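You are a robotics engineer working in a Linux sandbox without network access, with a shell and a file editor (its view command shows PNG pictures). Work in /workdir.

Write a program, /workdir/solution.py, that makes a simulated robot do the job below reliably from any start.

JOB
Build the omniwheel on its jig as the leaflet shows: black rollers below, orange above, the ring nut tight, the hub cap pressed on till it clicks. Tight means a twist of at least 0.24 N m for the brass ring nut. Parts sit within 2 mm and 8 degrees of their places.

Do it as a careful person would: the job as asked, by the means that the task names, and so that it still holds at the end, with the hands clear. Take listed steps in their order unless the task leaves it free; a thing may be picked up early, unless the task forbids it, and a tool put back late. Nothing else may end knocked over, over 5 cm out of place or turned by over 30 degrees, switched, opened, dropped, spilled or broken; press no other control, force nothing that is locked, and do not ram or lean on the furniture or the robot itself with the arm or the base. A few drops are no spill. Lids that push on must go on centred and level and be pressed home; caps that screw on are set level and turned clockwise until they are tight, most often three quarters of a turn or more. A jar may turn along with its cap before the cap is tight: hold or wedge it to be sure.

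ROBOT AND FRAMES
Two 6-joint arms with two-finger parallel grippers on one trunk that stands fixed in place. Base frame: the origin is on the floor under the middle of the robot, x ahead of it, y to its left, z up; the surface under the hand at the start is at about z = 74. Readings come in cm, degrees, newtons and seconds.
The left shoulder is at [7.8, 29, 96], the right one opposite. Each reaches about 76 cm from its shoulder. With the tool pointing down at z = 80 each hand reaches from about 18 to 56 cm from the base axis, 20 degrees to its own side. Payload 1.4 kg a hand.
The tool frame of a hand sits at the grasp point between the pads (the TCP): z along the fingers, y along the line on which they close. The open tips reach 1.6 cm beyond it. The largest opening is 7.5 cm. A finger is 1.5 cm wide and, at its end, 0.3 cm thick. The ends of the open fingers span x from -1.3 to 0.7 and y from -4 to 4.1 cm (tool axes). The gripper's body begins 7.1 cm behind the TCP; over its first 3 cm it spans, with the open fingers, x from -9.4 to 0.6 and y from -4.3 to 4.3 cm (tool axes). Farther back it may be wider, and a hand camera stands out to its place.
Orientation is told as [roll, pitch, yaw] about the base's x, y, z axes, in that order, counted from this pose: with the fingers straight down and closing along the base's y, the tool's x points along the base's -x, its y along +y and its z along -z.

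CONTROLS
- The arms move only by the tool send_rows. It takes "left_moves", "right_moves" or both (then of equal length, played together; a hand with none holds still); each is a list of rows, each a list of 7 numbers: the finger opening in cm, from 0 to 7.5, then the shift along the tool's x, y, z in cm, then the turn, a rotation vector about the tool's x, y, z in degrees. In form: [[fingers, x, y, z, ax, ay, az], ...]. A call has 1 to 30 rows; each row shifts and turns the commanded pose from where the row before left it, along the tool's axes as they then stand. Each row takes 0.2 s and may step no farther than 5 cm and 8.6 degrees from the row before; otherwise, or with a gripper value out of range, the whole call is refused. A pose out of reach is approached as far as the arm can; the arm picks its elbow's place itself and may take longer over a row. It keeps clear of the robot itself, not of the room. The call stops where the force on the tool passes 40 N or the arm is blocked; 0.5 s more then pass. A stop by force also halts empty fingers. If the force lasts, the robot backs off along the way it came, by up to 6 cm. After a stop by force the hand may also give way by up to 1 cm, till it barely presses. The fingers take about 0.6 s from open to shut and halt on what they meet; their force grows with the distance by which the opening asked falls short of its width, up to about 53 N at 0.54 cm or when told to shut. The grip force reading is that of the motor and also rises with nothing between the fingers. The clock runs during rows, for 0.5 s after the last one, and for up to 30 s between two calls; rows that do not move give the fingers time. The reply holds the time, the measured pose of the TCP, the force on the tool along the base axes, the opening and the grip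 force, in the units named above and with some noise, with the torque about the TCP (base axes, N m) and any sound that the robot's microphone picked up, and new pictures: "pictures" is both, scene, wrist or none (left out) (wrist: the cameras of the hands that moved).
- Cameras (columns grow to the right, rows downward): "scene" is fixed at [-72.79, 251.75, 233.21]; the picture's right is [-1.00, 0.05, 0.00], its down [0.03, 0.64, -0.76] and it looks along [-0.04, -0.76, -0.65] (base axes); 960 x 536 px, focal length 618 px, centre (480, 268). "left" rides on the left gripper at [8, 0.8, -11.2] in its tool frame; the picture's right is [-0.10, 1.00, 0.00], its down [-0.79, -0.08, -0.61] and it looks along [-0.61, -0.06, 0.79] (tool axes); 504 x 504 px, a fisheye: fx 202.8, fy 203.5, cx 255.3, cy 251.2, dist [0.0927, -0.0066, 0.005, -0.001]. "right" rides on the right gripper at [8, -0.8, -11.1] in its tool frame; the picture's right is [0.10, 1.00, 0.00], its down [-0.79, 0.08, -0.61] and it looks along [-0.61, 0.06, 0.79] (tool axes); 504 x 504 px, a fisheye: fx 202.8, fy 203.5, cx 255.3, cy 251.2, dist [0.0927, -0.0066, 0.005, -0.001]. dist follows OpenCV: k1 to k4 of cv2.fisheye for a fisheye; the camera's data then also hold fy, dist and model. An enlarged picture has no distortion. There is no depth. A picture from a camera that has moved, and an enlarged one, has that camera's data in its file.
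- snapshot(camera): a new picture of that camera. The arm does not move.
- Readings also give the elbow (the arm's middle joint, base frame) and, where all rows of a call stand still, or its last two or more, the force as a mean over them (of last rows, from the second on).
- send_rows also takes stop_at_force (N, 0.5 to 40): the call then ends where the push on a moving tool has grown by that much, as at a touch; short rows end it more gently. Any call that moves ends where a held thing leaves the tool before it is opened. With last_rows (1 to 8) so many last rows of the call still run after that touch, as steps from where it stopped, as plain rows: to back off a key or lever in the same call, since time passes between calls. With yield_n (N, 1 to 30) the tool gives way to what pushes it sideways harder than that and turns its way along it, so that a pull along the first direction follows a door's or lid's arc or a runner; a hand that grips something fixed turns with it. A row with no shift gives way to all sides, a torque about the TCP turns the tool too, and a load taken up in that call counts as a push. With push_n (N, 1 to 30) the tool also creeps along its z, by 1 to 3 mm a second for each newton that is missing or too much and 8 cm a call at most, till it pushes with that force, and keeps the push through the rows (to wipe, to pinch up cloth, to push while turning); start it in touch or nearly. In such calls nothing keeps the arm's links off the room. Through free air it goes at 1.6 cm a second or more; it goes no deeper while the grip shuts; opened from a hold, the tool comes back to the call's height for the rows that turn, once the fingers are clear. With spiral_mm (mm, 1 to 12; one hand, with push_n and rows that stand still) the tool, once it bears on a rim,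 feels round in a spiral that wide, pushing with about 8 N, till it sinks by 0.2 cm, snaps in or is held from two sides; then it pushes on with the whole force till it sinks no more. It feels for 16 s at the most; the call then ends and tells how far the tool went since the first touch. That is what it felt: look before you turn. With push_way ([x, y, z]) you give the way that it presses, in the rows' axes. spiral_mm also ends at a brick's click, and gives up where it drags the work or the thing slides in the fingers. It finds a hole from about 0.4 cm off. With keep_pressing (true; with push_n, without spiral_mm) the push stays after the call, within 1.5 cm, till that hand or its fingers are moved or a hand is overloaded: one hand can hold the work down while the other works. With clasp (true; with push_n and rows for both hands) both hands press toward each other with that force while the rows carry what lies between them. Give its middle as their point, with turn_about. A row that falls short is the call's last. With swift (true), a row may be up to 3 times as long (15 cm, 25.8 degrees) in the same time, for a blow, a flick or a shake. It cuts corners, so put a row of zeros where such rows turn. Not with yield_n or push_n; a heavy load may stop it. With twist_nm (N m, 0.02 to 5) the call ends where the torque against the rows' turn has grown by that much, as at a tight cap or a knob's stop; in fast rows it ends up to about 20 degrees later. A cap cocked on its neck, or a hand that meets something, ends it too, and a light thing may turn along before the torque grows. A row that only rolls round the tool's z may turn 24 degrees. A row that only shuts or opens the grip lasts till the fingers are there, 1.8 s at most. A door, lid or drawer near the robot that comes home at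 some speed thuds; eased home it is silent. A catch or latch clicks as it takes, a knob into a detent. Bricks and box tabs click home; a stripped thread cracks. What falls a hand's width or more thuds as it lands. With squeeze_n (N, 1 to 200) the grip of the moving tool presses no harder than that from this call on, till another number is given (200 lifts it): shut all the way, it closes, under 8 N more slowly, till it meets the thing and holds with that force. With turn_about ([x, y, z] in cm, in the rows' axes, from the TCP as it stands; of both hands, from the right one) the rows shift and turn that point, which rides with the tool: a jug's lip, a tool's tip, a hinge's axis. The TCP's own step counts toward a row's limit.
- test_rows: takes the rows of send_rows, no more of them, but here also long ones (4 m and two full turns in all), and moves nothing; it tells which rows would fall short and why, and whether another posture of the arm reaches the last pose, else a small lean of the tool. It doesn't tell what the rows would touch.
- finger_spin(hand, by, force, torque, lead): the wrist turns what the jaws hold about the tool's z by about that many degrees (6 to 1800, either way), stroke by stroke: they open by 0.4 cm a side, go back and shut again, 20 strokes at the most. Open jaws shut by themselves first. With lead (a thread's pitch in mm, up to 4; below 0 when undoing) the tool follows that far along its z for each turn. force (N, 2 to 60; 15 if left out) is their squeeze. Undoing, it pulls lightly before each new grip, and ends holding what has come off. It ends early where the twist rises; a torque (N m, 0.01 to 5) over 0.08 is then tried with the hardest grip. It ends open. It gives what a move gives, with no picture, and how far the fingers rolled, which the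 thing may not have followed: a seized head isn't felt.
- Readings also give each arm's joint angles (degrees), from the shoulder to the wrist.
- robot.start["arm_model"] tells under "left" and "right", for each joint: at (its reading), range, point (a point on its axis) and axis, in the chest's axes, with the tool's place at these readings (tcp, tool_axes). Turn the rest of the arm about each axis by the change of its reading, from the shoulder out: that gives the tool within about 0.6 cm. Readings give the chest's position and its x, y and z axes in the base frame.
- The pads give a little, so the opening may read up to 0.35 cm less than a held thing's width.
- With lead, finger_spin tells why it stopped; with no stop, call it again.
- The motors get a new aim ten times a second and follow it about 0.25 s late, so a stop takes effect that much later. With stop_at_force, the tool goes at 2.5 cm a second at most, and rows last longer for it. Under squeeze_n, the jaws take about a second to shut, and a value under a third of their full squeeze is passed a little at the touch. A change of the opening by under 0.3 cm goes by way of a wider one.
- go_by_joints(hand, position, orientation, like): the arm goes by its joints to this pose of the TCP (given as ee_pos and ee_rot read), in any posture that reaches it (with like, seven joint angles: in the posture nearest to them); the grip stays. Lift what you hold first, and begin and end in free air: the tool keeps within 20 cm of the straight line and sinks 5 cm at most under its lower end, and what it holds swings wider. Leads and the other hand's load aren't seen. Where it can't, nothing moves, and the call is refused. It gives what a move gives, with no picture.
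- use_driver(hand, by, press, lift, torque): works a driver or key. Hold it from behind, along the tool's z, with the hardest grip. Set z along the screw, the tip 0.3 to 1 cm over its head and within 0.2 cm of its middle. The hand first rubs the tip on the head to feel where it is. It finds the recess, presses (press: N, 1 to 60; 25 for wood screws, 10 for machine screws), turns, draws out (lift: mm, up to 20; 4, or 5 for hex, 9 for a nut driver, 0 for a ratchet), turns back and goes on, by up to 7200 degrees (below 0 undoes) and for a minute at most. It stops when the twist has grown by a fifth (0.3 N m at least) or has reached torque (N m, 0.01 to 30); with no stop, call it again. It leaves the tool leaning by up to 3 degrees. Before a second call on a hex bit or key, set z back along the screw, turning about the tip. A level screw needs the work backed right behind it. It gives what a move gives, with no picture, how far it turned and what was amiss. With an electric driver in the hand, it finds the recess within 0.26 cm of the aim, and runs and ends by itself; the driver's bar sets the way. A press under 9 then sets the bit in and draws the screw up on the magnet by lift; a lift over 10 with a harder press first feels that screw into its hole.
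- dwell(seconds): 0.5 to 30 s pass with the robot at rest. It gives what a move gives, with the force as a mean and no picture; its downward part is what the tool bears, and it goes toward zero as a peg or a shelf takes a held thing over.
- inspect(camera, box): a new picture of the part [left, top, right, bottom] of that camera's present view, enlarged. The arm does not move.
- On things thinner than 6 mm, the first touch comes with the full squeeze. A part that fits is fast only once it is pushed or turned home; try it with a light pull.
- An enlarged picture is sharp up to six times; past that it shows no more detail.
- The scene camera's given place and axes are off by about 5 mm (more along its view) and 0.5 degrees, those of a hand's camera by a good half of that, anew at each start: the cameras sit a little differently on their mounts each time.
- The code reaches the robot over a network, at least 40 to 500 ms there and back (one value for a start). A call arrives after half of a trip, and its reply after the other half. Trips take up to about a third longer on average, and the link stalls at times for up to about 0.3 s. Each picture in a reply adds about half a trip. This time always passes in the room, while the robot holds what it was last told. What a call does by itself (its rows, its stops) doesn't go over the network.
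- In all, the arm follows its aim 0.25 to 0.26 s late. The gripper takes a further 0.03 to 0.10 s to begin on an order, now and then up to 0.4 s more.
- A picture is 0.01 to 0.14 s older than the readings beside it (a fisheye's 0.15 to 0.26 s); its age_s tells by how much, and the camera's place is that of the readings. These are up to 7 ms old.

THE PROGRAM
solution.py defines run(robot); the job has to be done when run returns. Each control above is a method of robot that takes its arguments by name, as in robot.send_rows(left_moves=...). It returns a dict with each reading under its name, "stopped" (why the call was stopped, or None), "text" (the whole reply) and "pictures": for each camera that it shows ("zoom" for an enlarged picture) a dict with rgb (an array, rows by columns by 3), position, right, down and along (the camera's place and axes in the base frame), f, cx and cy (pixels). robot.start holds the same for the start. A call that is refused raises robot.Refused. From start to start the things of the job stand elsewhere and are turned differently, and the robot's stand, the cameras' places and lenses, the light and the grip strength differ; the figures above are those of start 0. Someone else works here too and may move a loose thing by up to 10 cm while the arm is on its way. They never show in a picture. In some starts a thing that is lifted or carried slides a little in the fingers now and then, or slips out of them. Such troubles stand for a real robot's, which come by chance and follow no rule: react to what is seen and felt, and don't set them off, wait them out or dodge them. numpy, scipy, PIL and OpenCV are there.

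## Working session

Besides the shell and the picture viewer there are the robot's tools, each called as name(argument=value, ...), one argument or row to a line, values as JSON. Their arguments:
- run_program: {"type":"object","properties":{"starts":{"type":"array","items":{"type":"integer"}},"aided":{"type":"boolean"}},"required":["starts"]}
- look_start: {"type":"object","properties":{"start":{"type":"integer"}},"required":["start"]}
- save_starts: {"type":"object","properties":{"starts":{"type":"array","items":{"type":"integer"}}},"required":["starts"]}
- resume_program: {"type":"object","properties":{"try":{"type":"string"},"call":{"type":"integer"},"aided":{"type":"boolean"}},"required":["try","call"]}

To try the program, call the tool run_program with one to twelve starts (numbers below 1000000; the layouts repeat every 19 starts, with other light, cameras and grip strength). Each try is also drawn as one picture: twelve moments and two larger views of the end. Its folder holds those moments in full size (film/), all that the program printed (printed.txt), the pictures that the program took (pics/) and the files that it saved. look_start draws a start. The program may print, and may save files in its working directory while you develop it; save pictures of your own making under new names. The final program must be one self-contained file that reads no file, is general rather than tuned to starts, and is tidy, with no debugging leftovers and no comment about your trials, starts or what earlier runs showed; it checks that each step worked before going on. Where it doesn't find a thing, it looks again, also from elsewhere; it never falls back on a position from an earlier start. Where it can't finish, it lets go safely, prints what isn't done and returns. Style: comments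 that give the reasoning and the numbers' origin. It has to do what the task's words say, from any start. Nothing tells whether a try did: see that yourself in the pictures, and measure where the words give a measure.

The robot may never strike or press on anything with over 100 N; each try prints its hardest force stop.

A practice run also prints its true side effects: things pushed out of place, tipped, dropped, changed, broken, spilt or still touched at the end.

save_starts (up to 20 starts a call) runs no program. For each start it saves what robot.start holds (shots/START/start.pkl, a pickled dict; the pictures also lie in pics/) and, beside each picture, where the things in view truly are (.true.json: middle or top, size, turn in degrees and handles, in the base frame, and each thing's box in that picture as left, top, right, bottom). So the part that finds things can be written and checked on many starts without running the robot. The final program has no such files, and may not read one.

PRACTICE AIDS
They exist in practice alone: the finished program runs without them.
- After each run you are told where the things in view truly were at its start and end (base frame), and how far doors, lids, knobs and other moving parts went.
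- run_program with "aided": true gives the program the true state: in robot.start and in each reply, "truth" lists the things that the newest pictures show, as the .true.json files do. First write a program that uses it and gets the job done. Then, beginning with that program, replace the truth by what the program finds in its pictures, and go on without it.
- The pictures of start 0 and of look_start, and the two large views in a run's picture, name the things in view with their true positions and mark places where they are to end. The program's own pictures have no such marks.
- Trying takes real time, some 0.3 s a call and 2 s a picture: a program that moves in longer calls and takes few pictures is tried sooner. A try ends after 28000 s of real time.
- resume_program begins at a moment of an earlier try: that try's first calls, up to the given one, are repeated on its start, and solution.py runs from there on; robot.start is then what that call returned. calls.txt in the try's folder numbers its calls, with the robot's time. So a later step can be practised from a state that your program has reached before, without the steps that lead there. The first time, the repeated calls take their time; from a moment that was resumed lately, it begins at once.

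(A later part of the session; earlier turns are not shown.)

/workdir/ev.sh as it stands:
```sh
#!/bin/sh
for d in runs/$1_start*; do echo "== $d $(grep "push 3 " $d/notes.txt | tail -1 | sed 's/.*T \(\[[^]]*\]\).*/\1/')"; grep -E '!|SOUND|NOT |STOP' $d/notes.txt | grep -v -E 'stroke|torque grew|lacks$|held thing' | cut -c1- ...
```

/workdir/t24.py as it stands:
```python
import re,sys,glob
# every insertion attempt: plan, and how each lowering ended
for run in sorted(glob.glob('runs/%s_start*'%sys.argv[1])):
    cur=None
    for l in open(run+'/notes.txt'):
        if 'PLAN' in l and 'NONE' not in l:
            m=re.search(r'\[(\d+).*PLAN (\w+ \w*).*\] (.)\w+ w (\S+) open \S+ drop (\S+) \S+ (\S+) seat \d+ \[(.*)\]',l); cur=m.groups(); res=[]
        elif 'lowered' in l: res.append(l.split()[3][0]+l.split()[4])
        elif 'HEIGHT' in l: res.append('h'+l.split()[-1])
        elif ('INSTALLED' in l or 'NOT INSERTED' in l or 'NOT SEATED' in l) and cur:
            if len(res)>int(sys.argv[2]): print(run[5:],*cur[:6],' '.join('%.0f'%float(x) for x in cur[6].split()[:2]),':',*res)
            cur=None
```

run_program(
  starts=[147,148,149,150,151,152,153,154,155,156,157,165],
)

```text
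start 147: the program ran to its end; ended at 1502 s after 727 calls; force stops 0; side effects: none; picture: runs/042_start147/film.png
truly, at the start (base frame, cm): wheel hub middle [62.7, -23.7, 78.2], turned -18.0 degrees; grey lower disc middle [65.0, 39.6, 74.6], turned 107.0 degrees; white middle disc middle [65.3, 14.1, 75.1], turned -76.0 degrees; blue top disc middle [63.1, -1.8, 75.3], turned -28.0 degrees; black barrel roller middle [47.6, 39.7, 75.0], turned -43.0 degrees; black barrel roller middle [45.1, 31.9, 75.4], turned -73.0 degrees; black barrel roller middle [39.0, 10.8, 75.0], turned 172.0 degrees; black barrel roller middle [55.2, 18.9, 75.0], turned -138.0 degrees; black barrel roller middle [39.3, 19.8, 75.0], turned -55.0 degrees; black barrel roller middle [33.2, 18.0, 75.0], turned -140.0 degrees; orange barrel roller middle [53.2, 2.6, 75.0], turned -14.0 degrees; orange barrel roller middle [34.1, -18.6, 75.0], turned 49.0 degrees; orange barrel roller middle [57.3, -12.1, 75.0], turned -85.0 degrees; orange barrel roller middle [32.9, 11.2, 75.0], turned -115.0 degrees; orange barrel roller middle [33.2, -10.5, 75.0], turned -17.0 degrees; orange barrel roller middle [53.0, -22.4, 75.0], turned 160.0 degrees
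truly, at the end (base frame, cm): wheel hub middle [48.0, 10.0, 80.6], turned 28.0 degrees; grey lower disc middle [48.0, 10.0, 77.7], turned 87.0 degrees; white middle disc middle [48.0, 10.0, 79.5], turned -93.0 degrees; blue top disc middle [48.0, 10.0, 81.8], turned -33.0 degrees; black barrel roller middle [47.8, 6.0, 78.2], turned 177.0 degrees; black barrel roller middle [48.2, 14.0, 78.2], turned 178.0 degrees; black barrel roller middle [51.5, 11.9, 78.2], turned -63.0 degrees; black barrel roller middle [44.5, 8.2, 78.2], turned -63.0 degrees; black barrel roller middle [44.6, 12.1, 78.2], turned -123.0 degrees; orange barrel roller middle [52.0, 9.7, 80.4], turned -92.0 degrees; orange barrel roller middle [49.8, 6.4, 80.4], turned 28.0 degrees; orange barrel roller middle [50.1, 13.4, 80.4], turned -33.0 degrees; orange barrel roller middle [44.0, 10.2, 80.4], turned -92.0 degrees; orange barrel roller middle [45.8, 6.7, 80.4], turned -33.0 degrees; orange barrel roller middle [46.2, 13.6, 80.4], turned -153.0 degrees; brass ring nut middle [48.0, 10.0, 83.5], turned -84.0 degrees
The omniwheel is built: all parts sit, the ring nut is tight and the hub cap is on.

start 148: the program ran to its end; ended at 1914 s after 877 calls; force stops 0; side effects: none; picture: runs/042_start148/film.png
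truly, at the start (base frame, cm): wheel hub middle [33.6, 23.0, 78.2], turned -96.0 degrees; grey lower disc middle [65.9, 34.4, 74.6], turned 71.0 degrees; white middle disc middle [65.9, 18.9, 75.1], turned -161.0 degrees; blue top disc middle [59.4, -12.5, 75.3], turned 47.0 degrees; black barrel roller middle [30.0, 29.1, 75.0], turned 142.0 degrees; black barrel roller middle [54.9, 12.8, 75.0], turned -31.0 degrees; black barrel roller middle [38.8, 32.2, 75.0], turned 99.0 degrees; black barrel roller middle [36.5, 3.8, 75.0], turned -17.0 degrees; black barrel roller middle [31.4, 4.2, 75.0], turned 10.0 degrees; orange barrel roller middle [52.2, -32.6, 75.0], turned 103.0 degrees; orange barrel roller middle [59.7, -23.9, 75.0], turned 115.0 degrees; orange barrel roller middle [57.2, 7.3, 75.0], turned 121.0 degrees; orange barrel roller middle [54.1, -23.0, 75.0], turned 20.0 degrees; orange barrel roller middle [26.7, -3.4, 75.9], turned -91.0 degrees; orange barrel roller middle [38.7, 9.4, 75.0], turned 66.0 degrees; brass ring nut middle [26.5, -2.1, 74.4], turned 178.0 degrees
truly, at the end (base frame, cm): wheel hub middle [48.0, 5.0, 80.6], turned -92.0 degrees; grey lower disc middle [48.0, 5.0, 77.7], turned 28.0 degrees; white middle disc middle [48.0, 5.0, 79.5], turned 147.0 degrees; blue top disc middle [48.0, 5.0, 81.8], turned 87.0 degrees; black barrel roller middle [44.6, 7.1, 78.2], turned 58.0 degrees; black barrel roller middle [51.5, 6.8, 78.2], turned -62.0 degrees; black barrel roller middle [51.4, 2.9, 78.2], turned -122.0 degrees; black barrel roller middle [44.4, 3.1, 78.2], turned 118.0 degrees; black barrel roller middle [47.9, 1.0, 78.2], turned -2.0 degrees; black barrel roller middle [48.1, 9.0, 78.2], turned -3.0 degrees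; orange barrel roller middle [50.2, 8.3, 80.3], turned 147.0 degrees; orange barrel roller middle [52.0, 4.8, 80.3], turned 88.0 degrees; orange barrel roller middle [45.9, 1.6, 80.4], turned 147.0 degrees; orange barrel roller middle [49.9, 1.4, 80.3], turned 27.0 degrees; orange barrel roller middle [46.2, 8.5, 80.4], turned 27.0 degrees; orange barrel roller middle [44.0, 5.1, 80.4], turned 87.0 degrees
The omniwheel is built: all parts sit, the ring nut is tight and the hub cap is on.

start 149: the program ran to its end; ended at 1337 s after 784 calls; force stops 0; side effects: none; picture: runs/042_start149/film.png
truly, at the start (base frame, cm): wheel hub middle [47.1, -7.4, 78.2], turned 74.0 degrees; grey lower disc middle [62.4, 27.6, 74.6], turned 155.0 degrees; white middle disc middle [65.2, 12.9, 75.1], turned -23.0 degrees; blue top disc middle [65.3, -10.2, 75.3], turned 84.0 degrees; black barrel roller middle [55.2, 9.5, 75.0], turned -40.0 degrees; black barrel roller middle [32.6, 2.8, 75.0], turned 25.0 degrees; black barrel roller middle [42.8, 9.8, 75.0], turned -62.0 degrees; black barrel roller middle [36.9, 15.5, 75.0], turned -48.0 degrees; black barrel roller middle [30.9, 23.4, 75.0], turned -125.0 degrees; black barrel roller middle [38.9, 27.3, 75.0], turned -18.0 degrees; orange barrel roller middle [30.1, -9.8, 75.0], turned 108.0 degrees; orange barrel roller middle [65.6, 1.7, 75.0], turned 96.0 degrees; orange barrel roller middle [51.1, -30.9, 75.0], turned -156.0 degrees; orange barrel roller middle [57.3, -12.2, 75.0], turned 94.0 degrees; orange barrel roller middle [43.6, -0.4, 75.8], turned -28.0 degrees; orange barrel roller middle [56.1, -6.6, 75.0], turned 48.0 degrees
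truly, at the end (base frame, cm): grey lower disc middle [48.0, 0.0, 77.7], turned 88.0 degrees; white middle disc middle [48.0, 0.0, 79.5], turned -32.0 degrees; blue top disc middle [48.0, 0.0, 81.8], turned 88.0 degrees; black barrel roller middle [51.4, -2.1, 78.2], turned -122.0 degrees; black barrel roller middle [47.9, -4.0, 78.2], turned -2.0 degrees; black barrel roller middle [51.6, 1.8, 78.2], turned -62.0 degrees; black barrel roller middle [44.5, -1.8, 78.2], turned -62.0 degrees; black barrel roller middle [44.7, 2.2, 78.2], turned 58.0 degrees; black barrel roller middle [48.1, 4.0, 78.2], turned -2.0 degrees; orange barrel roller middle [45.9, -3.4, 80.4], turned 148.0 degrees; orange barrel roller middle [50.1, 3.4, 80.4], turned 148.0 degrees; orange barrel roller middle [49.9, -3.5, 80.4], turned -153.0 degrees; orange barrel roller middle [46.1, 3.5, 80.4], turned 27.0 degrees; orange barrel roller middle [44.0, 0.2, 80.4], turned -92.0 degrees; orange barrel roller middle [52.0, -0.2, 80.4], turned 88.0 degrees; brass ring nut middle [48.0, 0.0, 83.5], turned -121.0 degrees
The omniwheel is built: all parts sit, the ring nut is tight and the hub cap is on.

start 150: the program ran to its end; ended at 1394 s after 773 calls; force stops 0; side effects: none; picture: runs/042_start150/film.png
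truly, at the start (base frame, cm): wheel hub middle [47.6, 7.6, 78.2], turned 174.0 degrees; grey lower disc middle [71.9, 34.3, 74.6], turned 10.0 degrees; white middle disc middle [63.0, 11.0, 75.1], turned -86.0 degrees; blue top disc middle [62.6, -1.9, 75.3], turned -172.0 degrees; black barrel roller middle [30.0, 11.0, 75.0], turned -109.0 degrees; black barrel roller middle [62.6, 21.5, 75.0], turned 130.0 degrees; black barrel roller middle [61.9, 29.0, 75.0], turned 165.0 degrees; black barrel roller middle [37.6, -5.6, 75.0], turned 138.0 degrees; black barrel roller middle [36.3, 5.6, 75.0], turned 162.0 degrees; black barrel roller middle [45.8, -9.6, 75.0], turned 69.0 degrees; orange barrel roller middle [34.4, 0.0, 75.0], turned -43.0 degrees; orange barrel roller middle [53.2, -8.5, 75.0], turned 80.0 degrees; orange barrel roller middle [29.2, -1.7, 75.0], turned -5.0 degrees; orange barrel roller middle [51.2, -30.7, 75.0], turned -130.0 degrees; orange barrel roller middle [43.4, -2.1, 75.8], turned -97.0 degrees; orange barrel roller middle [39.3, -32.5, 75.0], turned -87.0 degrees
truly, at the end (base frame, cm): wheel hub middle [48.0, 0.0, 80.6], turned 148.0 degrees; grey lower disc middle [48.0, 0.0, 77.7], turned -33.0 degrees; white middle disc middle [48.0, 0.0, 79.5], turned -92.0 degrees; blue top disc middle [48.0, 0.0, 81.8], turned -152.0 degrees; black barrel roller middle [47.9, -4.0, 78.2], turned 177.0 degrees; black barrel roller middle [51.5, 1.9, 78.2], turned 118.0 degrees; black barrel roller middle [51.4, -2.1, 78.2], turned 57.0 degrees; black barrel roller middle [44.6, 2.1, 78.2], turned 57.0 degrees; black barrel roller middle [44.5, -1.9, 78.2], turned 118.0 degrees; orange barrel roller middle [50.1, 3.4, 80.4], turned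 -32.0 degrees; orange barrel roller middle [49.9, -3.6, 80.4], turned 28.0 degrees; orange barrel roller middle [46.1, 3.5, 80.4], turned 29.0 degrees; orange barrel roller middle [52.0, -0.1, 80.4], turned -92.0 degrees; orange barrel roller middle [44.0, 0.0, 80.4], turned -91.0 degrees; orange barrel roller middle [45.9, -3.4, 80.4], turned -32.0 degrees; brass ring nut middle [48.0, 0.0, 83.5], turned -11.0 degrees
The omniwheel is built: all parts sit, the ring nut is tight and the hub cap is on.

start 151: the program ran to its end; ended at 1394 s after 703 calls; force stops 0; side effects: none; picture: runs/042_start151/film.png
truly, at the start (base frame, cm): wheel hub middle [59.3, -19.1, 78.2], turned 114.0 degrees; grey lower disc middle [72.6, 29.8, 74.6], turned -130.0 degrees; white middle disc middle [67.2, 13.3, 75.1], turned -70.0 degrees; blue top disc middle [64.6, -8.0, 75.3], turned 85.0 degrees; black barrel roller middle [48.3, 24.0, 75.4], turned 82.0 degrees; black barrel roller middle [37.9, -1.4, 75.0], turned -159.0 degrees; black barrel roller middle [53.0, 7.7, 75.0], turned 47.0 degrees; black barrel roller middle [29.9, 3.9, 75.0], turned -45.0 degrees; black barrel roller middle [56.6, 2.4, 75.0], turned -142.0 degrees; black barrel roller middle [38.8, 13.0, 75.0], turned -78.0 degrees; orange barrel roller middle [46.8, -9.7, 75.0], turned 155.0 degrees; orange barrel roller middle [35.3, -9.4, 75.0], turned 82.0 degrees; orange barrel roller middle [70.3, -16.8, 75.0], turned -49.0 degrees; orange barrel roller middle [39.8, 4.9, 75.0], turned -69.0 degrees; orange barrel roller middle [39.6, -31.8, 75.0], turned -48.0 degrees; brass ring nut middle [57.2, -30.6, 74.4], turned -114.0 degrees
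truly, at the end (base frame, cm): wheel hub middle [48.0, 0.0, 80.6], turned 148.0 degrees; grey lower disc middle [48.0, 0.0, 77.7], turned 148.0 degrees; white middle disc middle [48.0, 0.0, 79.5], turned -93.0 degrees; blue top disc middle [48.0, 0.0, 81.9], turned 86.0 degrees; black barrel roller middle [51.4, -2.1, 78.2], turned 58.0 degrees; black barrel roller middle [47.8, -4.0, 78.2], turned 177.0 degrees; black barrel roller middle [51.5, 1.8, 78.2], turned -62.0 degrees; black barrel roller middle [44.7, 2.2, 78.2], turned -123.0 degrees; black barrel roller middle [44.5, -1.8, 78.2], turned -62.0 degrees; orange barrel roller middle [52.0, -0.3, 80.4], turned -94.0 degrees; orange barrel roller middle [50.2, 3.3, 80.4], turned 146.0 degrees; orange barrel roller middle [45.7, -3.3, 80.4], turned -33.0 degrees; orange barrel roller middle [46.2, 3.6, 80.4], turned 26.0 degrees; orange barrel roller middle [44.0, 0.3, 80.4], turned -93.0 degrees; orange barrel roller middle [49.7, -3.6, 80.4], turned 26.0 degrees; brass ring nut middle [48.0, 0.0, 83.7], turned -154.0 degrees
The omniwheel is built: all parts sit, the ring nut is tight and the hub cap is on.

start 152: the program ran to its end; ended at 1541 s after 829 calls; force stops 0; side effects: none; picture: runs/042_start152/film.png
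truly, at the start (base frame, cm): wheel hub middle [60.4, 8.2, 78.2], turned -154.0 degrees; grey lower disc middle [74.6, 32.0, 74.6], turned -1.0 degrees; white middle disc middle [60.3, 24.7, 75.1], turned 103.0 degrees; blue top disc middle [60.0, -1.3, 75.3], turned -87.0 degrees; black barrel roller middle [35.8, 6.2, 75.0], turned 169.0 degrees; black barrel roller middle [59.1, 36.0, 75.0], turned -117.0 degrees; black barrel roller middle [52.9, 11.5, 75.8], turned -1.0 degrees; black barrel roller middle [46.3, -0.6, 75.0], turned -13.0 degrees; black barrel roller middle [57.5, 41.9, 75.0], turned -35.0 degrees; orange barrel roller middle [70.1, -1.9, 75.0], turned -172.0 degrees; orange barrel roller middle [51.3, -28.9, 75.0], turned 74.0 degrees; orange barrel roller middle [57.0, -17.2, 75.0], turned -19.0 degrees; orange barrel roller middle [33.8, -14.8, 75.0], turned -138.0 degrees; orange barrel roller middle [59.0, -27.6, 75.0], turned 57.0 degrees; orange barrel roller middle [38.8, 10.9, 75.0], turned -120.0 degrees; brass ring nut middle [50.1, -19.3, 74.4], turned -64.0 degrees
truly, at the end (base frame, cm): wheel hub middle [48.0, 10.0, 80.6], turned -152.0 degrees; grey lower disc middle [48.0, 10.0, 77.7], turned -32.0 degrees; white middle disc middle [48.0, 10.0, 79.5], turned 88.0 degrees; blue top disc middle [48.0, 10.0, 81.8], turned -92.0 degrees; black barrel roller middle [44.7, 12.1, 78.2], turned -122.0 degrees; black barrel roller middle [51.5, 11.8, 78.2], turned 118.0 degrees; black barrel roller middle [44.5, 8.2, 78.2], turned -62.0 degrees; black barrel roller middle [51.4, 7.9, 78.2], turned -122.0 degrees; black barrel roller middle [48.2, 14.0, 78.2], turned -1.0 degrees; black barrel roller middle [47.9, 6.0, 78.2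], turned -2.0 degrees; orange barrel roller middle [52.0, 9.8, 80.4], turned -93.0 degrees; orange barrel roller middle [49.8, 6.4, 80.4], turned 27.0 degrees; orange barrel roller middle [46.2, 13.5, 80.4], turned 27.0 degrees; orange barrel roller middle [45.8, 6.6, 80.4], turned 147.0 degrees; orange barrel roller middle [50.2, 13.3, 80.4], turned 147.0 degrees; orange barrel roller middle [44.0, 10.2, 80.4], turned -93.0 degrees
The omniwheel is built: all parts sit, the ring nut is tight and the hub cap is on.

start 153: the program ran to its end; ended at 1471 s after 786 calls; force stops 0; side effects: none; picture: runs/042_start153/film.png
truly, at the start (base frame, cm): wheel hub middle [68.7, -32.5, 78.2], turned 33.0 degrees; grey lower disc middle [60.9, 26.9, 74.6], turned -89.0 degrees; white middle disc middle [62.2, 0.1, 75.1], turned -145.0 degrees; blue top disc middle [61.8, -18.6, 75.3], turned -88.0 degrees; black barrel roller middle [47.5, -1.0, 75.8], turned -17.0 degrees; black barrel roller middle [65.2, 11.4, 75.0], turned 173.0 degrees; black barrel roller middle [37.8, 10.0, 75.0], turned -14.0 degrees; black barrel roller middle [25.8, 18.0, 75.0], turned -79.0 degrees; black barrel roller middle [31.4, 7.0, 75.0], turned 13.0 degrees; black barrel roller middle [36.3, 15.1, 75.0], turned 135.0 degrees; orange barrel roller middle [34.4, -40.8, 75.0], turned -42.0 degrees; orange barrel roller middle [58.1, -29.2, 75.0], turned -43.0 degrees; orange barrel roller middle [65.7, -44.2, 75.0], turned 81.0 degrees; orange barrel roller middle [33.0, -10.7, 75.0], turned -72.0 degrees; orange barrel roller middle [46.6, -13.9, 75.0], turned -176.0 degrees; orange barrel roller middle [70.4, -20.6, 75.0], turned -102.0 degrees
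truly, at the end (base frame, cm): grey lower disc middle [48.0, -5.0, 77.7], turned 149.0 degrees; white middle disc middle [48.0, -5.0, 79.5], turned -151.0 degrees; blue top disc middle [48.0, -5.0, 81.8], turned -91.0 degrees; black barrel roller middle [44.6, -2.9, 78.2], turned -121.0 degrees; black barrel roller middle [51.4, -7.0, 78.2], turned -121.0 degrees; black barrel roller middle [47.9, -9.0, 78.2], turned -1.0 degrees; black barrel roller middle [44.5, -6.9, 78.2], turned -62.0 degrees; orange barrel roller middle [45.9, -8.4, 80.4], turned -31.0 degrees; orange barrel roller middle [49.9, -8.5, 80.4], turned 29.0 degrees; orange barrel roller middle [52.0, -5.1, 80.4], turned 89.0 degrees; orange barrel roller middle [44.0, -5.0, 80.4], turned -91.0 degrees; orange barrel roller middle [46.1, -1.6, 80.4], turned -151.0 degrees; orange barrel roller middle [50.1, -1.6, 80.4], turned -31.0 degrees; brass ring nut middle [48.0, -5.0, 83.5], turned 177.0 degrees; red hub cap middle [48.0, -5.0, 84.9], turned -95.0 degrees; orange ball middle [49.0, 29.0, 76.5], turned -90.0 degrees
The omniwheel is built: all parts sit, the ring nut is tight and the hub cap is on.

start 154: the program ran to its end; ended at 1471 s after 742 calls; force stops 0; side effects: none; picture: runs/042_start154/film.png
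truly, at the start (base frame, cm): wheel hub middle [57.5, 32.5, 78.2], turned 17.0 degrees; grey lower disc middle [72.9, 36.1, 74.6], turned -141.0 degrees; white middle disc middle [61.1, 18.4, 75.1], turned 6.0 degrees; blue top disc middle [35.6, 0.4, 75.3], turned 39.0 degrees; black barrel roller middle [32.0, 11.0, 75.0], turned -56.0 degrees; black barrel roller middle [52.1, 7.3, 75.8], turned -111.0 degrees; black barrel roller middle [36.2, 27.6, 75.0], turned -134.0 degrees; black barrel roller middle [59.2, 4.8, 75.0], turned 26.0 degrees; black barrel roller middle [67.2, -1.3, 75.0], turned 144.0 degrees; black barrel roller middle [30.6, 21.4, 75.0], turned 136.0 degrees; orange barrel roller middle [56.6, -20.1, 75.0], turned 110.0 degrees; orange barrel roller middle [57.0, -3.3, 75.0], turned -61.0 degrees; orange barrel roller middle [39.4, -22.5, 75.0], turned 125.0 degrees; orange barrel roller middle [50.9, -12.7, 75.8], turned -8.0 degrees; orange barrel roller middle [47.2, 9.1, 75.8], turned 134.0 degrees; orange barrel roller middle [25.3, -7.8, 75.0], turned -128.0 degrees
truly, at the end (base frame, cm): wheel hub middle [48.0, 5.0, 80.6], turned 28.0 degrees; grey lower disc middle [48.0, 5.0, 77.7], turned -152.0 degrees; white middle disc middle [48.0, 5.0, 79.5], turned -32.0 degrees; blue top disc middle [48.0, 5.0, 81.8], turned 28.0 degrees; black barrel roller middle [47.8, 1.0, 78.2], turned 178.0 degrees; black barrel roller middle [44.4, 3.1, 78.2], turned -62.0 degrees; black barrel roller middle [48.1, 9.0, 78.2], turned 178.0 degrees; black barrel roller middle [51.5, 6.8, 78.2], turned -62.0 degrees; black barrel roller middle [51.4, 2.8, 78.2], turned -122.0 degrees; black barrel roller middle [44.6, 7.1, 78.2], turned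 58.0 degrees; orange barrel roller middle [52.1, 4.8, 80.4], turned 88.0 degrees; orange barrel roller middle [50.2, 8.3, 80.4], turned -32.0 degrees; orange barrel roller middle [46.1, 8.5, 80.4], turned -153.0 degrees; orange barrel roller middle [49.9, 1.4, 80.4], turned 27.0 degrees; orange barrel roller middle [44.0, 5.2, 80.4], turned 88.0 degrees; orange barrel roller middle [45.8, 1.6, 80.4], turned 148.0 degrees
The omniwheel is built: all parts sit, the ring nut is tight and the hub cap is on.

start 155: the program ran to its end; ended at 1561 s after 808 calls; force stops 0; side effects: none; picture: runs/042_start155/film.png
truly, at the start (base frame, cm): wheel hub middle [61.0, 13.0, 78.2], turned -123.0 degrees; grey lower disc middle [69.4, 39.4, 74.6], turned 130.0 degrees; white middle disc middle [61.0, 22.8, 75.1], turned -98.0 degrees; blue top disc middle [37.5, -25.2, 75.3], turned 18.0 degrees; black barrel roller middle [48.7, 5.2, 75.8], turned 129.0 degrees; black barrel roller middle [40.9, 27.5, 75.4], turned -37.0 degrees; black barrel roller middle [52.4, 9.9, 75.8], turned -154.0 degrees; black barrel roller middle [29.7, 30.8, 75.0], turned -28.0 degrees; black barrel roller middle [41.2, 33.1, 75.1], turned -177.0 degrees; black barrel roller middle [63.1, 2.4, 75.0], turned 100.0 degrees; orange barrel roller middle [67.3, 9.5, 75.0], turned 68.0 degrees; orange barrel roller middle [57.7, 3.6, 75.0], turned 15.0 degrees; orange barrel roller middle [35.9, 7.9, 75.0], turned 116.0 degrees; orange barrel roller middle [66.3, -3.8, 75.0], turned -28.0 degrees; orange barrel roller middle [36.6, -15.4, 75.0], turned -121.0 degrees; orange barrel roller middle [39.8, -2.7, 75.0], turned 149.0 degrees
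truly, at the end (base frame, cm): wheel hub middle [48.0, 10.0, 80.6], turned -92.0 degrees; grey lower disc middle [48.0, 10.0, 77.7], turned 147.0 degrees; white middle disc middle [48.0, 10.0, 79.5], turned -152.0 degrees; blue top disc middle [48.0, 10.0, 81.8], turned 88.0 degrees; black barrel roller middle [44.5, 8.2, 78.2], turned 117.0 degrees; black barrel roller middle [48.2, 14.0, 78.2], turned 177.0 degrees; black barrel roller middle [44.7, 12.1, 78.2], turned 57.0 degrees; black barrel roller middle [47.8, 6.0, 78.2], turned 177.0 degrees; black barrel roller middle [51.6, 11.8, 78.2], turned 117.0 degrees; orange barrel roller middle [50.1, 13.3, 80.4], turned -32.0 degrees; orange barrel roller middle [46.1, 13.5, 80.4], turned 28.0 degrees; orange barrel roller middle [44.0, 10.1, 80.4], turned 88.0 degrees; orange barrel roller middle [52.0, 9.9, 80.4], turned 88.0 degrees; orange barrel roller middle [45.9, 6.6, 80.4], turned 148.0 degrees; orange barrel roller middle [49.8, 6.5, 80.4], turned -152.0 degrees; brass ring nut middle [48.0, 10.0, 83.5], turned 54.0 degrees
The omniwheel is built: all parts sit, the ring nut is tight and the hub cap is on.

start 156: the program ran to its end; ended at 1460 s after 794 calls; force stops 0; side effects: none; picture: runs/042_start156/film.png
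truly, at the start (base frame, cm): wheel hub middle [63.7, -18.9, 78.2], turned -167.0 degrees; grey lower disc middle [69.9, 31.8, 74.6], turned -137.0 degrees; white middle disc middle [62.9, 14.6, 75.1], turned -83.0 degrees; blue top disc middle [64.3, -4.7, 75.3], turned -98.0 degrees; black barrel roller middle [37.0, 24.1, 75.0], turned 28.0 degrees; black barrel roller middle [56.1, 4.2, 75.0], turned -118.0 degrees; black barrel roller middle [36.8, 7.9, 75.0], turned -77.0 degrees; black barrel roller middle [45.1, 20.0, 75.4], turned -83.0 degrees; black barrel roller middle [39.1, 14.3, 75.0], turned -56.0 degrees; black barrel roller middle [39.3, -1.9, 75.0], turned 83.0 degrees; orange barrel roller middle [33.0, -4.4, 75.0], turned -1.0 degrees; orange barrel roller middle [57.6, -26.7, 75.0], turned 15.0 degrees; orange barrel roller middle [32.0, -22.8, 75.0], turned 126.0 degrees; orange barrel roller middle [44.7, -3.3, 75.8], turned 61.0 degrees; orange barrel roller middle [53.2, -32.0, 75.0], turned -17.0 degrees; orange barrel roller middle [39.9, -8.8, 75.0], turned -31.0 degrees
truly, at the end (base frame, cm): grey lower disc middle [48.0, 0.0, 77.7], turned 147.0 degrees; white middle disc middle [48.0, 0.0, 79.5], turned -93.0 degrees; blue top disc middle [48.0, 0.0, 81.8], turned -93.0 degrees; black barrel roller middle [44.6, 2.1, 78.2], turned -122.0 degrees; black barrel roller middle [51.6, 1.8, 78.2], turned 117.0 degrees; black barrel roller middle [44.4, -1.9, 78.2], turned -62.0 degrees; black barrel roller middle [47.8, -4.0, 78.2], turned 177.0 degrees; black barrel roller middle [48.1, 4.0, 78.2], turned -3.0 degrees; black barrel roller middle [51.4, -2.1, 78.2], turned 57.0 degrees; orange barrel roller middle [46.1, 3.5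, 80.4], turned 27.0 degrees; orange barrel roller middle [52.0, -0.2, 80.3], turned 87.0 degrees; orange barrel roller middle [45.9, -3.4, 80.4], turned 147.0 degrees; orange barrel roller middle [44.0, 0.1, 80.4], turned 88.0 degrees; orange barrel roller middle [50.1, 3.4, 80.3], turned -33.0 degrees; orange barrel roller middle [49.8, -3.5, 80.3], turned 27.0 degrees; brass ring nut middle [48.0, 0.0, 83.5], turned 129.0 degrees
The omniwheel is built: all parts sit, the ring nut is tight and the hub cap is on.

start 157: the program ran to its end; ended at 1454 s after 773 calls; force stops 0; side effects: none; picture: runs/042_start157/film.png
truly, at the start (base frame, cm): wheel hub middle [60.3, -17.8, 78.2], turned -55.0 degrees; grey lower disc middle [60.6, 43.5, 74.6], turned -123.0 degrees; white middle disc middle [60.1, 23.9, 75.1], turned -88.0 degrees; blue top disc middle [62.1, -2.2, 75.3], turned -91.0 degrees; black barrel roller middle [39.9, 6.6, 75.0], turned 76.0 degrees; black barrel roller middle [38.5, 17.4, 75.0], turned -94.0 degrees; black barrel roller middle [57.6, 12.0, 75.0], turned -99.0 degrees; black barrel roller middle [73.6, 32.4, 75.0], turned -16.0 degrees; black barrel roller middle [48.8, 14.5, 75.8], turned -45.0 degrees; black barrel roller middle [49.0, -0.6, 75.1], turned 76.0 degrees; orange barrel roller middle [51.8, 7.5, 75.8], turned 129.0 degrees; orange barrel roller middle [67.4, -21.6, 75.0], turned -117.0 degrees; orange barrel roller middle [37.5, 1.2, 75.0], turned -85.0 degrees; orange barrel roller middle [44.1, -25.5, 75.0], turned -70.0 degrees; orange barrel roller middle [38.0, -7.4, 75.0], turned -107.0 degrees; orange barrel roller middle [63.8, 5.8, 75.0], turned -8.0 degrees
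truly, at the end (base frame, cm): wheel hub middle [48.0, 10.0, 80.6], turned -32.0 degrees; grey lower disc middle [48.0, 10.0, 77.7], turned -153.0 degrees; white middle disc middle [48.0, 10.0, 79.5], turned -93.0 degrees; blue top disc middle [48.0, 10.0, 81.8], turned -93.0 degrees; black barrel roller middle [44.7, 12.1, 78.2], turned -123.0 degrees; black barrel roller middle [44.5, 8.2, 78.2], turned -63.0 degrees; black barrel roller middle [51.6, 11.8, 78.2], turned -62.0 degrees; black barrel roller middle [51.4, 7.9, 78.2], turned 57.0 degrees; black barrel roller middle [47.9, 6.0, 78.2], turned 177.0 degrees; black barrel roller middle [48.2, 14.0, 78.2], turned 177.0 degrees; orange barrel roller middle [44.0, 10.2, 80.4], turned 87.0 degrees; orange barrel roller middle [50.2, 13.3, 80.4], turned 147.0 degrees; orange barrel roller middle [46.2, 13.5, 80.4], turned 26.0 degrees; orange barrel roller middle [49.8, 6.4, 80.4], turned 27.0 degrees; orange barrel roller middle [45.8, 6.6, 80.4], turned 146.0 degrees; orange barrel roller middle [52.0, 9.7, 80.4], turned -93.0 degrees
The omniwheel is built: all parts sit, the ring nut is tight and the hub cap is on.

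start 165: the program ran to its end; ended at 1490 s after 800 calls; force stops 0; side effects: none; picture: runs/042_start165/film.png
truly, at the start (base frame, cm): wheel hub middle [36.8, 13.4, 78.2], turned -46.0 degrees; grey lower disc middle [61.7, 38.0, 74.6], turned -160.0 degrees; white middle disc middle [59.5, 16.0, 75.1], turned 5.0 degrees; blue top disc middle [60.4, -3.3, 75.3], turned -81.0 degrees; black barrel roller middle [30.1, 15.2, 75.0], turned 131.0 degrees; black barrel roller middle [40.0, 22.3, 75.0], turned 101.0 degrees; black barrel roller middle [44.4, 19.6, 75.0], turned -86.0 degrees; black barrel roller middle [38.6, 27.7, 75.0], turned 27.0 degrees; black barrel roller middle [39.1, -2.0, 75.0], turned 83.0 degrees; black barrel roller middle [80.6, 30.2, 75.0], turned 126.0 degrees; orange barrel roller middle [69.3, 7.4, 75.0], turned -131.0 degrees; orange barrel roller middle [41.4, 5.9, 75.0], turned -80.0 degrees; orange barrel roller middle [70.7, -0.7, 75.0], turned 117.0 degrees; orange barrel roller middle [47.9, -14.1, 76.0], turned -44.0 degrees; orange barrel roller middle [39.3, -19.8, 75.0], turned -78.0 degrees; orange barrel roller middle [38.2, -7.6, 75.0], turned -67.0 degrees
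truly, at the end (base frame, cm): grey lower disc middle [48.0, 10.0, 77.7], turned -152.0 degrees; white middle disc middle [48.0, 10.0, 79.5], turned -32.0 degrees; blue top disc middle [48.0, 10.0, 81.8], turned -32.0 degrees; black barrel roller middle [44.5, 8.1, 78.2], turned 118.0 degrees; black barrel roller middle [48.1, 14.0, 78.2], turned 179.0 degrees; black barrel roller middle [47.9, 6.0, 78.2], turned -2.0 degrees; black barrel roller middle [44.6, 12.1, 78.2], turned 58.0 degrees; black barrel roller middle [51.5, 11.9, 78.2], turned 119.0 degrees; orange barrel roller middle [52.0, 9.9, 80.4], turned -93.0 degrees; orange barrel roller middle [44.0, 10.1, 80.4], turned -92.0 degrees; orange barrel roller middle [49.9, 6.5, 80.4], turned -152.0 degrees; orange barrel roller middle [50.1, 13.4, 80.4], turned -32.0 degrees; orange barrel roller middle [45.9, 6.7, 80.4], turned 148.0 degrees; orange barrel roller middle [46.1, 13.5, 80.4], turned 28.0 degrees; brass ring nut middle [48.0, 10.0, 83.5], turned -32.0 degrees; red hub cap middle [48.0, 10.0, 84.9], turned -84.0 degrees
The omniwheel is built: all parts sit, the ring nut is tight and the hub cap is on.
```

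```bash
cd /workdir; ./ev.sh 042 | cut -c1-420; n=$(grep -m1 "PLAN blue" runs/042_start151/notes.txt | awk -F'[][ ]' '{print $2}'); awk -F'[][ ]' -v n=$n '$2>=n' runs/042_start151/notes.txt | grep -v "glide\|  work\|fingers" | cut -c1-200
```

```text
== runs/042_start147 [ 0.08 -0.02  0.68]
[485 909] !nopick;[719 1485] SOUND heard snap;
== runs/042_start148 [0.12 0.03 0.53]
[359 731] !SLIPPED [58.58 12.06 84.12] 3.75;[560 1146] !doubt orange roller 0 0.18 0.56 [ 0.01 -0.25 0.33 0.05 5.9 7.69;[560 1146] !right_wheel;[567 1159] !doubt orange roller 0 0.17 0.58 [ 0.03 -0.21 0.36 -0.01 5.39 8.24;[567 1159] NOT SEATED orange roller;[575 1178] !doubt orange roller 0 0.29 0.6 [ 0.03 -0.22 0.36 -0.07 5.67 8.31];[575 1178] !right_wheel;[582 1190] !doubt orange roller 0 0.24 0.6 [ 0.03 -0.22 0.36
== runs/042_start149 [0.04 0.03 0.54]
[142 206] !nopick;[210 312] !nopick;[477 761] !doubt orange roller 5 0.59 0.65 [ 0.31 -0.27 -0.34 0.08 -0.86 0.57];[477 761] !right_wheel;[776 1322] SOUND heard snap;
== runs/042_start150 [0.01 0.2  0.55]
[765 1378] SOUND heard snap;
== runs/042_start151 [ 0.06 -0.1   0.54]
[695 1377] SOUND heard snap;
== runs/042_start152 [-0.1  -0.21  0.53]
[156 252] !SLIPPED [ 46.13 -15.42 80.71] 3.6;[239 390] !nopick;[556 955] !doubt orange roller 0 0.17 0.31 [ 0.62 0.22 0.46 0.05 -0.13 4.83];[556 955] !right_wheel;[563 966] !doubt orange roller 0 0.13 0.61 [ 0.16 -0.01 0.57 -0.04 20.93 1.16];[563 966] NOT SEATED orange roller;[821 1526] SOUND heard snap;
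== runs/042_start153 [0.01 0.08 0.54]
[145 238] !nopick;[268 451] !lineup none;[364 631] !lineup none;[366 634] !lineup none;[366 634] !NOT INSERTED;[778 1456] SOUND heard snap;
== runs/042_start154 [-0.08 -0.09  0.51]
[338 624] !nopick;[734 1454] SOUND heard snap;
== runs/042_start155 [-0.02  0.01  0.58]
[800 1546] SOUND heard snap;
== runs/042_start156 [-0.03 -0.13  0.5 ]
[181 299] !nopick;[244 403] !nopick;[323 552] !NOT INSERTED;[786 1444] SOUND heard snap;
== runs/042_start157 [-0.03 -0.06  0.55]
[765 1440] SOUND heard snap;
== runs/042_start165 [-0.06 -0.11  0.54]
[289 488] !nopick;[501 867] !doubt orange roller 0 0.13 0.29 [-0.28 -0.28 0.35 -0.02 -4.29 -1.09];[501 867] !right_wheel;[508 876] !doubt orange roller 0 0.17 0.25 [ 0.11 0.16 0.45 0.04 1.3 -0.26];[508 876] NOT SEATED orange roller;[792 1475] SOUND heard snap;
042_start148 145 black roller l 2.0 0.22 p-0/r36 -3 2 : F0.72 F0.79 F0.76 T0.26 h0.27
042_start148 225 black roller r 2.0 0.25 p8/r36 -0 -4 : F0.85 F0.91 F1.0 T0.26 h0.3
042_start150 363 orange roller r 2.0 0.37 p9/r-30 -4 0 : F0.97 T0.6 h0.76 F1.04 T0.29 h0.29
042_start155 413 orange roller r 2.0 0.34 p-0/r30 -2 -4 : F1.05 F1.11 F1.03 T0.4 h0.4
042_start157 114 hub  r 2.2 0.0 p42/r0 0 0 : T0.06 hinf F0.43 T0.19 h0.18
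042_start157 426 orange roller r 2.0 0.34 p-0/r30 -2 -4 : F0.92 F1.01 T0.58 h0.71 T0.3 h0.32
042_start165 460 orange roller r 3.2 0.9 p36/r0 2 4 : T1.08 hinf T0.76 hinf T1.03 h1.11
[507 966]  refine blue disc right True sup 0.7 moved [-0.09 -0.02 -0.07  0.06 -0.04 -0.  ] at [65.06 -6.67 74.07]
[507 966] PLAN blue disc [65.06 -6.67 74.07] right w 3.5 open 5.0 drop 0.0 p42/r-0 p42/r0 seat 0 [0.   0.   6.63] 0.0s
[509 968]  refine blue disc right True sup 0.6 moved [ 0.01 -0.1  -0.02 -0.01 -0.   -0.14] at [65.07 -6.77 74.05]
[516 982]   held True sup 0.62 off [-0.1   0.01 -0.05  0.02  0.32  0.1 ] gap 3.42
[516 982]   LINE at [ 0.11 -0.18  5.24] [0.1  0.08 0.06] drop 0.0
[519 988]   held True sup 0.63 off [-0.01 -0.    0.01 -0.12 -0.24  0.02] gap 3.42
[519 988]   LINE at [-0.02  0.01  1.63] [ 0.25 -0.63 -0.04] drop 0.0
[523 997]   lowered True 0.08 wiggles 0
[524 997]   held True sup 0.61 off [ 0.02 -0.   -0.02  0.04  0.23  0.  ] gap 3.42
[524 997]   LINE at [ 0.05  0.03 -0.07] [-0.29  0.05 -0.39] drop 0.0
[524 997]   HEIGHT -0.07
[530 1007]   sits blue disc 0 0.64 0.66 [ 0.03  0.02 -0.06 -0.18 -0.28  0.17]
[530 1007] INSTALLED blue disc
[532 1013]  refine ring nut right True sup 0.58 moved [-0.11 -0.03 -0.09  0.2   0.01  0.85] at [ 58.65 -29.59  73.88]
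[532 1013] PLAN ring nut [ 58.65 -29.59  73.88] right w 3.36 open 4.86 drop 0.85 p20/r0 p20/r0 seat 0 [0.   0.   9.15] 0.4s
[534 1016]  measure ring nut right [ 58.65 -29.6   73.88] [ 58.51 -29.63  73.98] tilt 0.09 sup 0.52 col 1.0
[534 1016]  refine ring nut right True sup 0.52 moved [-0.13 -0.04  0.09  0.01 -0.04  0.26] at [ 58.52 -29.63  73.97]
[539 1030]   held True sup 0.68 off [-0.16  0.    0.05 -0.09  0.06  0.01] gap 3.17
[539 1030]   LINE at [ 0.13 -0.16  2.07] [-0.06  0.77 -0.52] drop 0.85
[543 1036]   held True sup 0.65 off [-0.01 -0.    0.01  0.1  -0.01  0.02] gap 3.17
[543 1036]   LINE at [-0.05 -0.03  1.77] [-0.02 -0.18  0.21] drop 0.85
[545 1042]   lowered True 0.96 wiggles 0
[546 1042]   held True sup 0.68 off [ 0.02  0.   -0.02 -0.1   0.2  -0.03] gap 3.17
[546 1042]   LINE at [-0.01 -0.    0.98] [ 0.4  -0.14  0.7 ] drop 0.85
[546 1042]   HEIGHT 0.98
[548 1047] !stroke right 18.0 152.0
[550 1051] NUT 0.84 0.68 0.34
[553 1062]     push 1.5 F [-2.9 -2.6 -0.4] T [ 0.05 -0.03  0.02] yaw 58.39 lag [ 0.04  0.23  0.53  0.78 -0.55  0.61] z 86.03 gap 3.2
[557 1069] NUT 0.77 0.69 0.04
[561 1081]     push 1.5 F [4.3 3.  1.5] T [0.02 0.   0.05] yaw 58.13 lag [ 0.05  0.33  0.52  1.1  -0.42  0.36] z 85.91 gap 3.19
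[565 1088] NUT 0.72 0.69 0.48
[568 1099]     push 1.5 F [-6.5 -5.8 -0.4] T [ 0.12 -0.04  0.08] yaw 58.15 lag [-0.01  0.36  0.61  1.11 -0.13  0.38] z 85.95 gap 3.2
[572 1106] NUT 0.67 0.67 0.23
[575 1117]     push 1.5 F [-4.  -4.5 -0.2] T [ 0.12 -0.06  0.06] yaw 58.24 lag [-0.04  0.33  0.5   1.13 -0.33  0.47] z 85.77 gap 3.2
[579 1124] NUT 0.6 0.66 0.07
[583 1137]     push 1.5 F [6.2 4.6 2.1] T [0.01 0.03 0.08] yaw 57.94 lag [ 0.17  0.21  0.4   1.15 -0.35  0.17] z 85.61 gap 3.23
[587 1144] NUT 0.54 0.66 0.09
[590 1154]     push 1.5 F [-5.6 -5.1  0.1] T [ 0.07 -0.06  0.09] yaw 58.11 lag [ 0.11  0.25  0.39  0.85 -0.45  0.33] z 85.54 gap 3.21
[594 1161] NUT 0.48 0.65 0.36
[601 1178]     push 1.5 F [-8.3 -5.9  0.2] T [ 0.02 -0.1   0.07] yaw 57.94 lag [ 0.09  0.23  0.74  1.18 -0.37  0.18] z 85.84 gap 3.21
[605 1184] NUT 0.42 0.6 0.15
[608 1194]     push 1.5 F [-6.3 -5.2  0.6] T [ 0.1  -0.05  0.08] yaw 58.14 lag [ 0.    0.34  0.48  1.18 -0.37  0.38] z 85.53 gap 3.23
[612 1201] NUT 0.39 0.62 0.2
[616 1214]     push 1.5 F [-4.5 -4.7 -0.6] T [ 0.1  -0.02  0.08] yaw 58.32 lag [ 0.07  0.35  0.62  0.97 -0.45  0.54] z 85.6 gap 3.2
[620 1221] NUT 0.33 0.63 0.17
[623 1231]     push 1.5 F [-7.8 -6.4  0. ] T [ 0.1  -0.06  0.09] yaw 58.22 lag [ 0.08  0.27  0.54  0.96 -0.45  0.44] z 85.46 gap 3.18
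[627 1238] NUT 0.28 0.64 0.28
[630 1249]     push 1.5 F [-0.7 -1.3  0.2] T [ 0.08 -0.05  0.07] yaw 58.32 lag [ 0.13  0.25  0.69  1.11 -0.51  0.55] z 85.55 gap 3.19
[634 1255] NUT 0.21 0.58 0.18
[637 1267]     push 1.5 F [7.6 5.6 2.7] T [0.05 0.04 0.06] yaw 58.33 lag [ 0.06  0.45  0.8   1.01 -0.33  0.56] z 85.6 gap 3.19
[641 1274] NUT 0.15 0.64 0.39
[645 1291]     push 1.5 F [-7.  -5.3 -0.4] T [ 0.09 -0.11  0.12] yaw 58.22 lag [ 0.23  0.13  0.46  0.99 -0.37  0.45] z 85.18 gap 3.21
[649 1297] NUT 0.1 0.59 0.13
[652 1305]    STOPPED stopped in row 5 (right hand): the torque grew by the amount asked; the commanded pose is now the measured one
[652 1305]     push 1.5 F [-8.1 -5.6 -1.5] T [ 0.06 -0.06  0.1 ] yaw -166.52 lag [0. 0. 0. 0. 0. 0.] z 85.04 gap 3.23
[656 1309] NUT 0.08 0.56 0.08
[665 1323]     push 3 F [-8.7 -4.9  1.3] T [ 0.04 -0.16  0.25] yaw -155.93 lag [ 0.51  0.19  0.78  0.92 -1.25  1.19] z 84.91 gap 3.31
[666 1324]     push 3 F [4.2 3.3 3.5] T [ 0.   -0.05  0.34] yaw -157.51 lag [ 0.56  0.27  0.89  1.06 -1.45  1.66] z 85.01 gap 3.31
[667 1325]     push 3 F [3.1 1.4 3.1] T [ 0.06 -0.08  0.41] yaw -159.09 lag [ 0.57  0.3   0.88  0.91 -1.32  2.13] z 84.99 gap 3.28
[668 1326]     push 3 F [-5.6 -2.6  0.9] T [ 0.06 -0.1   0.54] yaw -159.89 lag [ 0.54  0.28  0.82  0.92 -1.41  2.37] z 84.93 gap 3.28
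[675 1336]   sits ring nut 0 0.61 0.63 [0.01 0.   0.05 0.3  0.15 0.03]
[675 1336] INSTALLED ring nut
[677 1342]  refine hub cap right True sup 0.72 moved [-0.1   0.05 -0.01  0.77  0.63  2.29] at [ 49.58 -38.02  73.99]
[677 1342] PLAN hub cap [ 49.58 -38.02  73.99] right w 2.4 open 3.9 drop 0.15 p17/r1 p18/r0 seat 0 [ 0.    0.   10.25] 0.1s
[679 1344]  refine hub cap right True sup 0.72 moved [-0.08 -0.04 -0.02  0.42 -0.38  0.51] at [ 49.51 -38.06  73.97]
[685 1359]   held True sup 0.66 off [-0.04 -0.01  0.12  0.88 -0.31 -0.18] gap 2.32
[685 1359]   LINE at [ 0.22 -0.14  1.79] [-0.8  -0.71 -0.34] drop 0.15
[688 1364]   held True sup 0.65 off [ 0.03 -0.01 -0.05  0.08  0.23 -0.01] gap 2.32
[688 1364]   LINE at [-0.08 -0.05  0.93] [0.06 0.08 0.18] drop 0.15
[690 1370]   lowered True 0.17 wiggles 0
[691 1370]   held True sup 0.71 off [ 0.03  0.   -0.04  0.13  0.2  -0.03] gap 2.32
[691 1370]   LINE at [ 0.06 -0.02  0.17] [-0.43  0.07 -0.  ] drop 0.15
[691 1370]   HEIGHT 0.17
[692 1374]     push 4 F [6.7 5.3 3.9] T [-0.02  0.04 -0.01] yaw 128.35 lag [ 0.93  0.58  1.5   2.05 -2.58 -0.13] z 86.46 gap 2.27
[693 1375]     push 8 F [6.  4.6 7.7] T [-0.03  0.05  0.04] yaw 128.33 lag [ 1.7   1.41  3.05  3.86 -5.19  0.03] z 86.37 gap 2.27
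[694 1376]     push 12 F [2.  1.  9.2] T [ 0.02 -0.01  0.01] yaw 128.28 lag [ 2.66  2.03  4.45  5.65 -7.69 -0.08] z 86.21 gap 2.27
[695 1377]    SOUND heard snap
[695 1377]     push 15 F [-3.5 -3.4 12.8] T [-0.02  0.01 -0.06] yaw 128.32 lag [ 3.4   2.42  5.35  6.98 -9.24 -0.23] z 86.01 gap 2.27
[696 1380]     push 1.5 F [-2.3 -1.9 -0.4] T [0.02 0.01 0.01] yaw 128.36 lag [ 0.28  0.23  0.3   0.71 -0.82 -0.05] z 86.34 gap 2.27
[702 1387]   sits hub cap 0 0.6 0.63 [-0.04 -0.01 -0.02 -0.02  1.56  0.39]
[702 1387] INSTALLED hub cap
[703 1394] END real 1717 wait 1218
```

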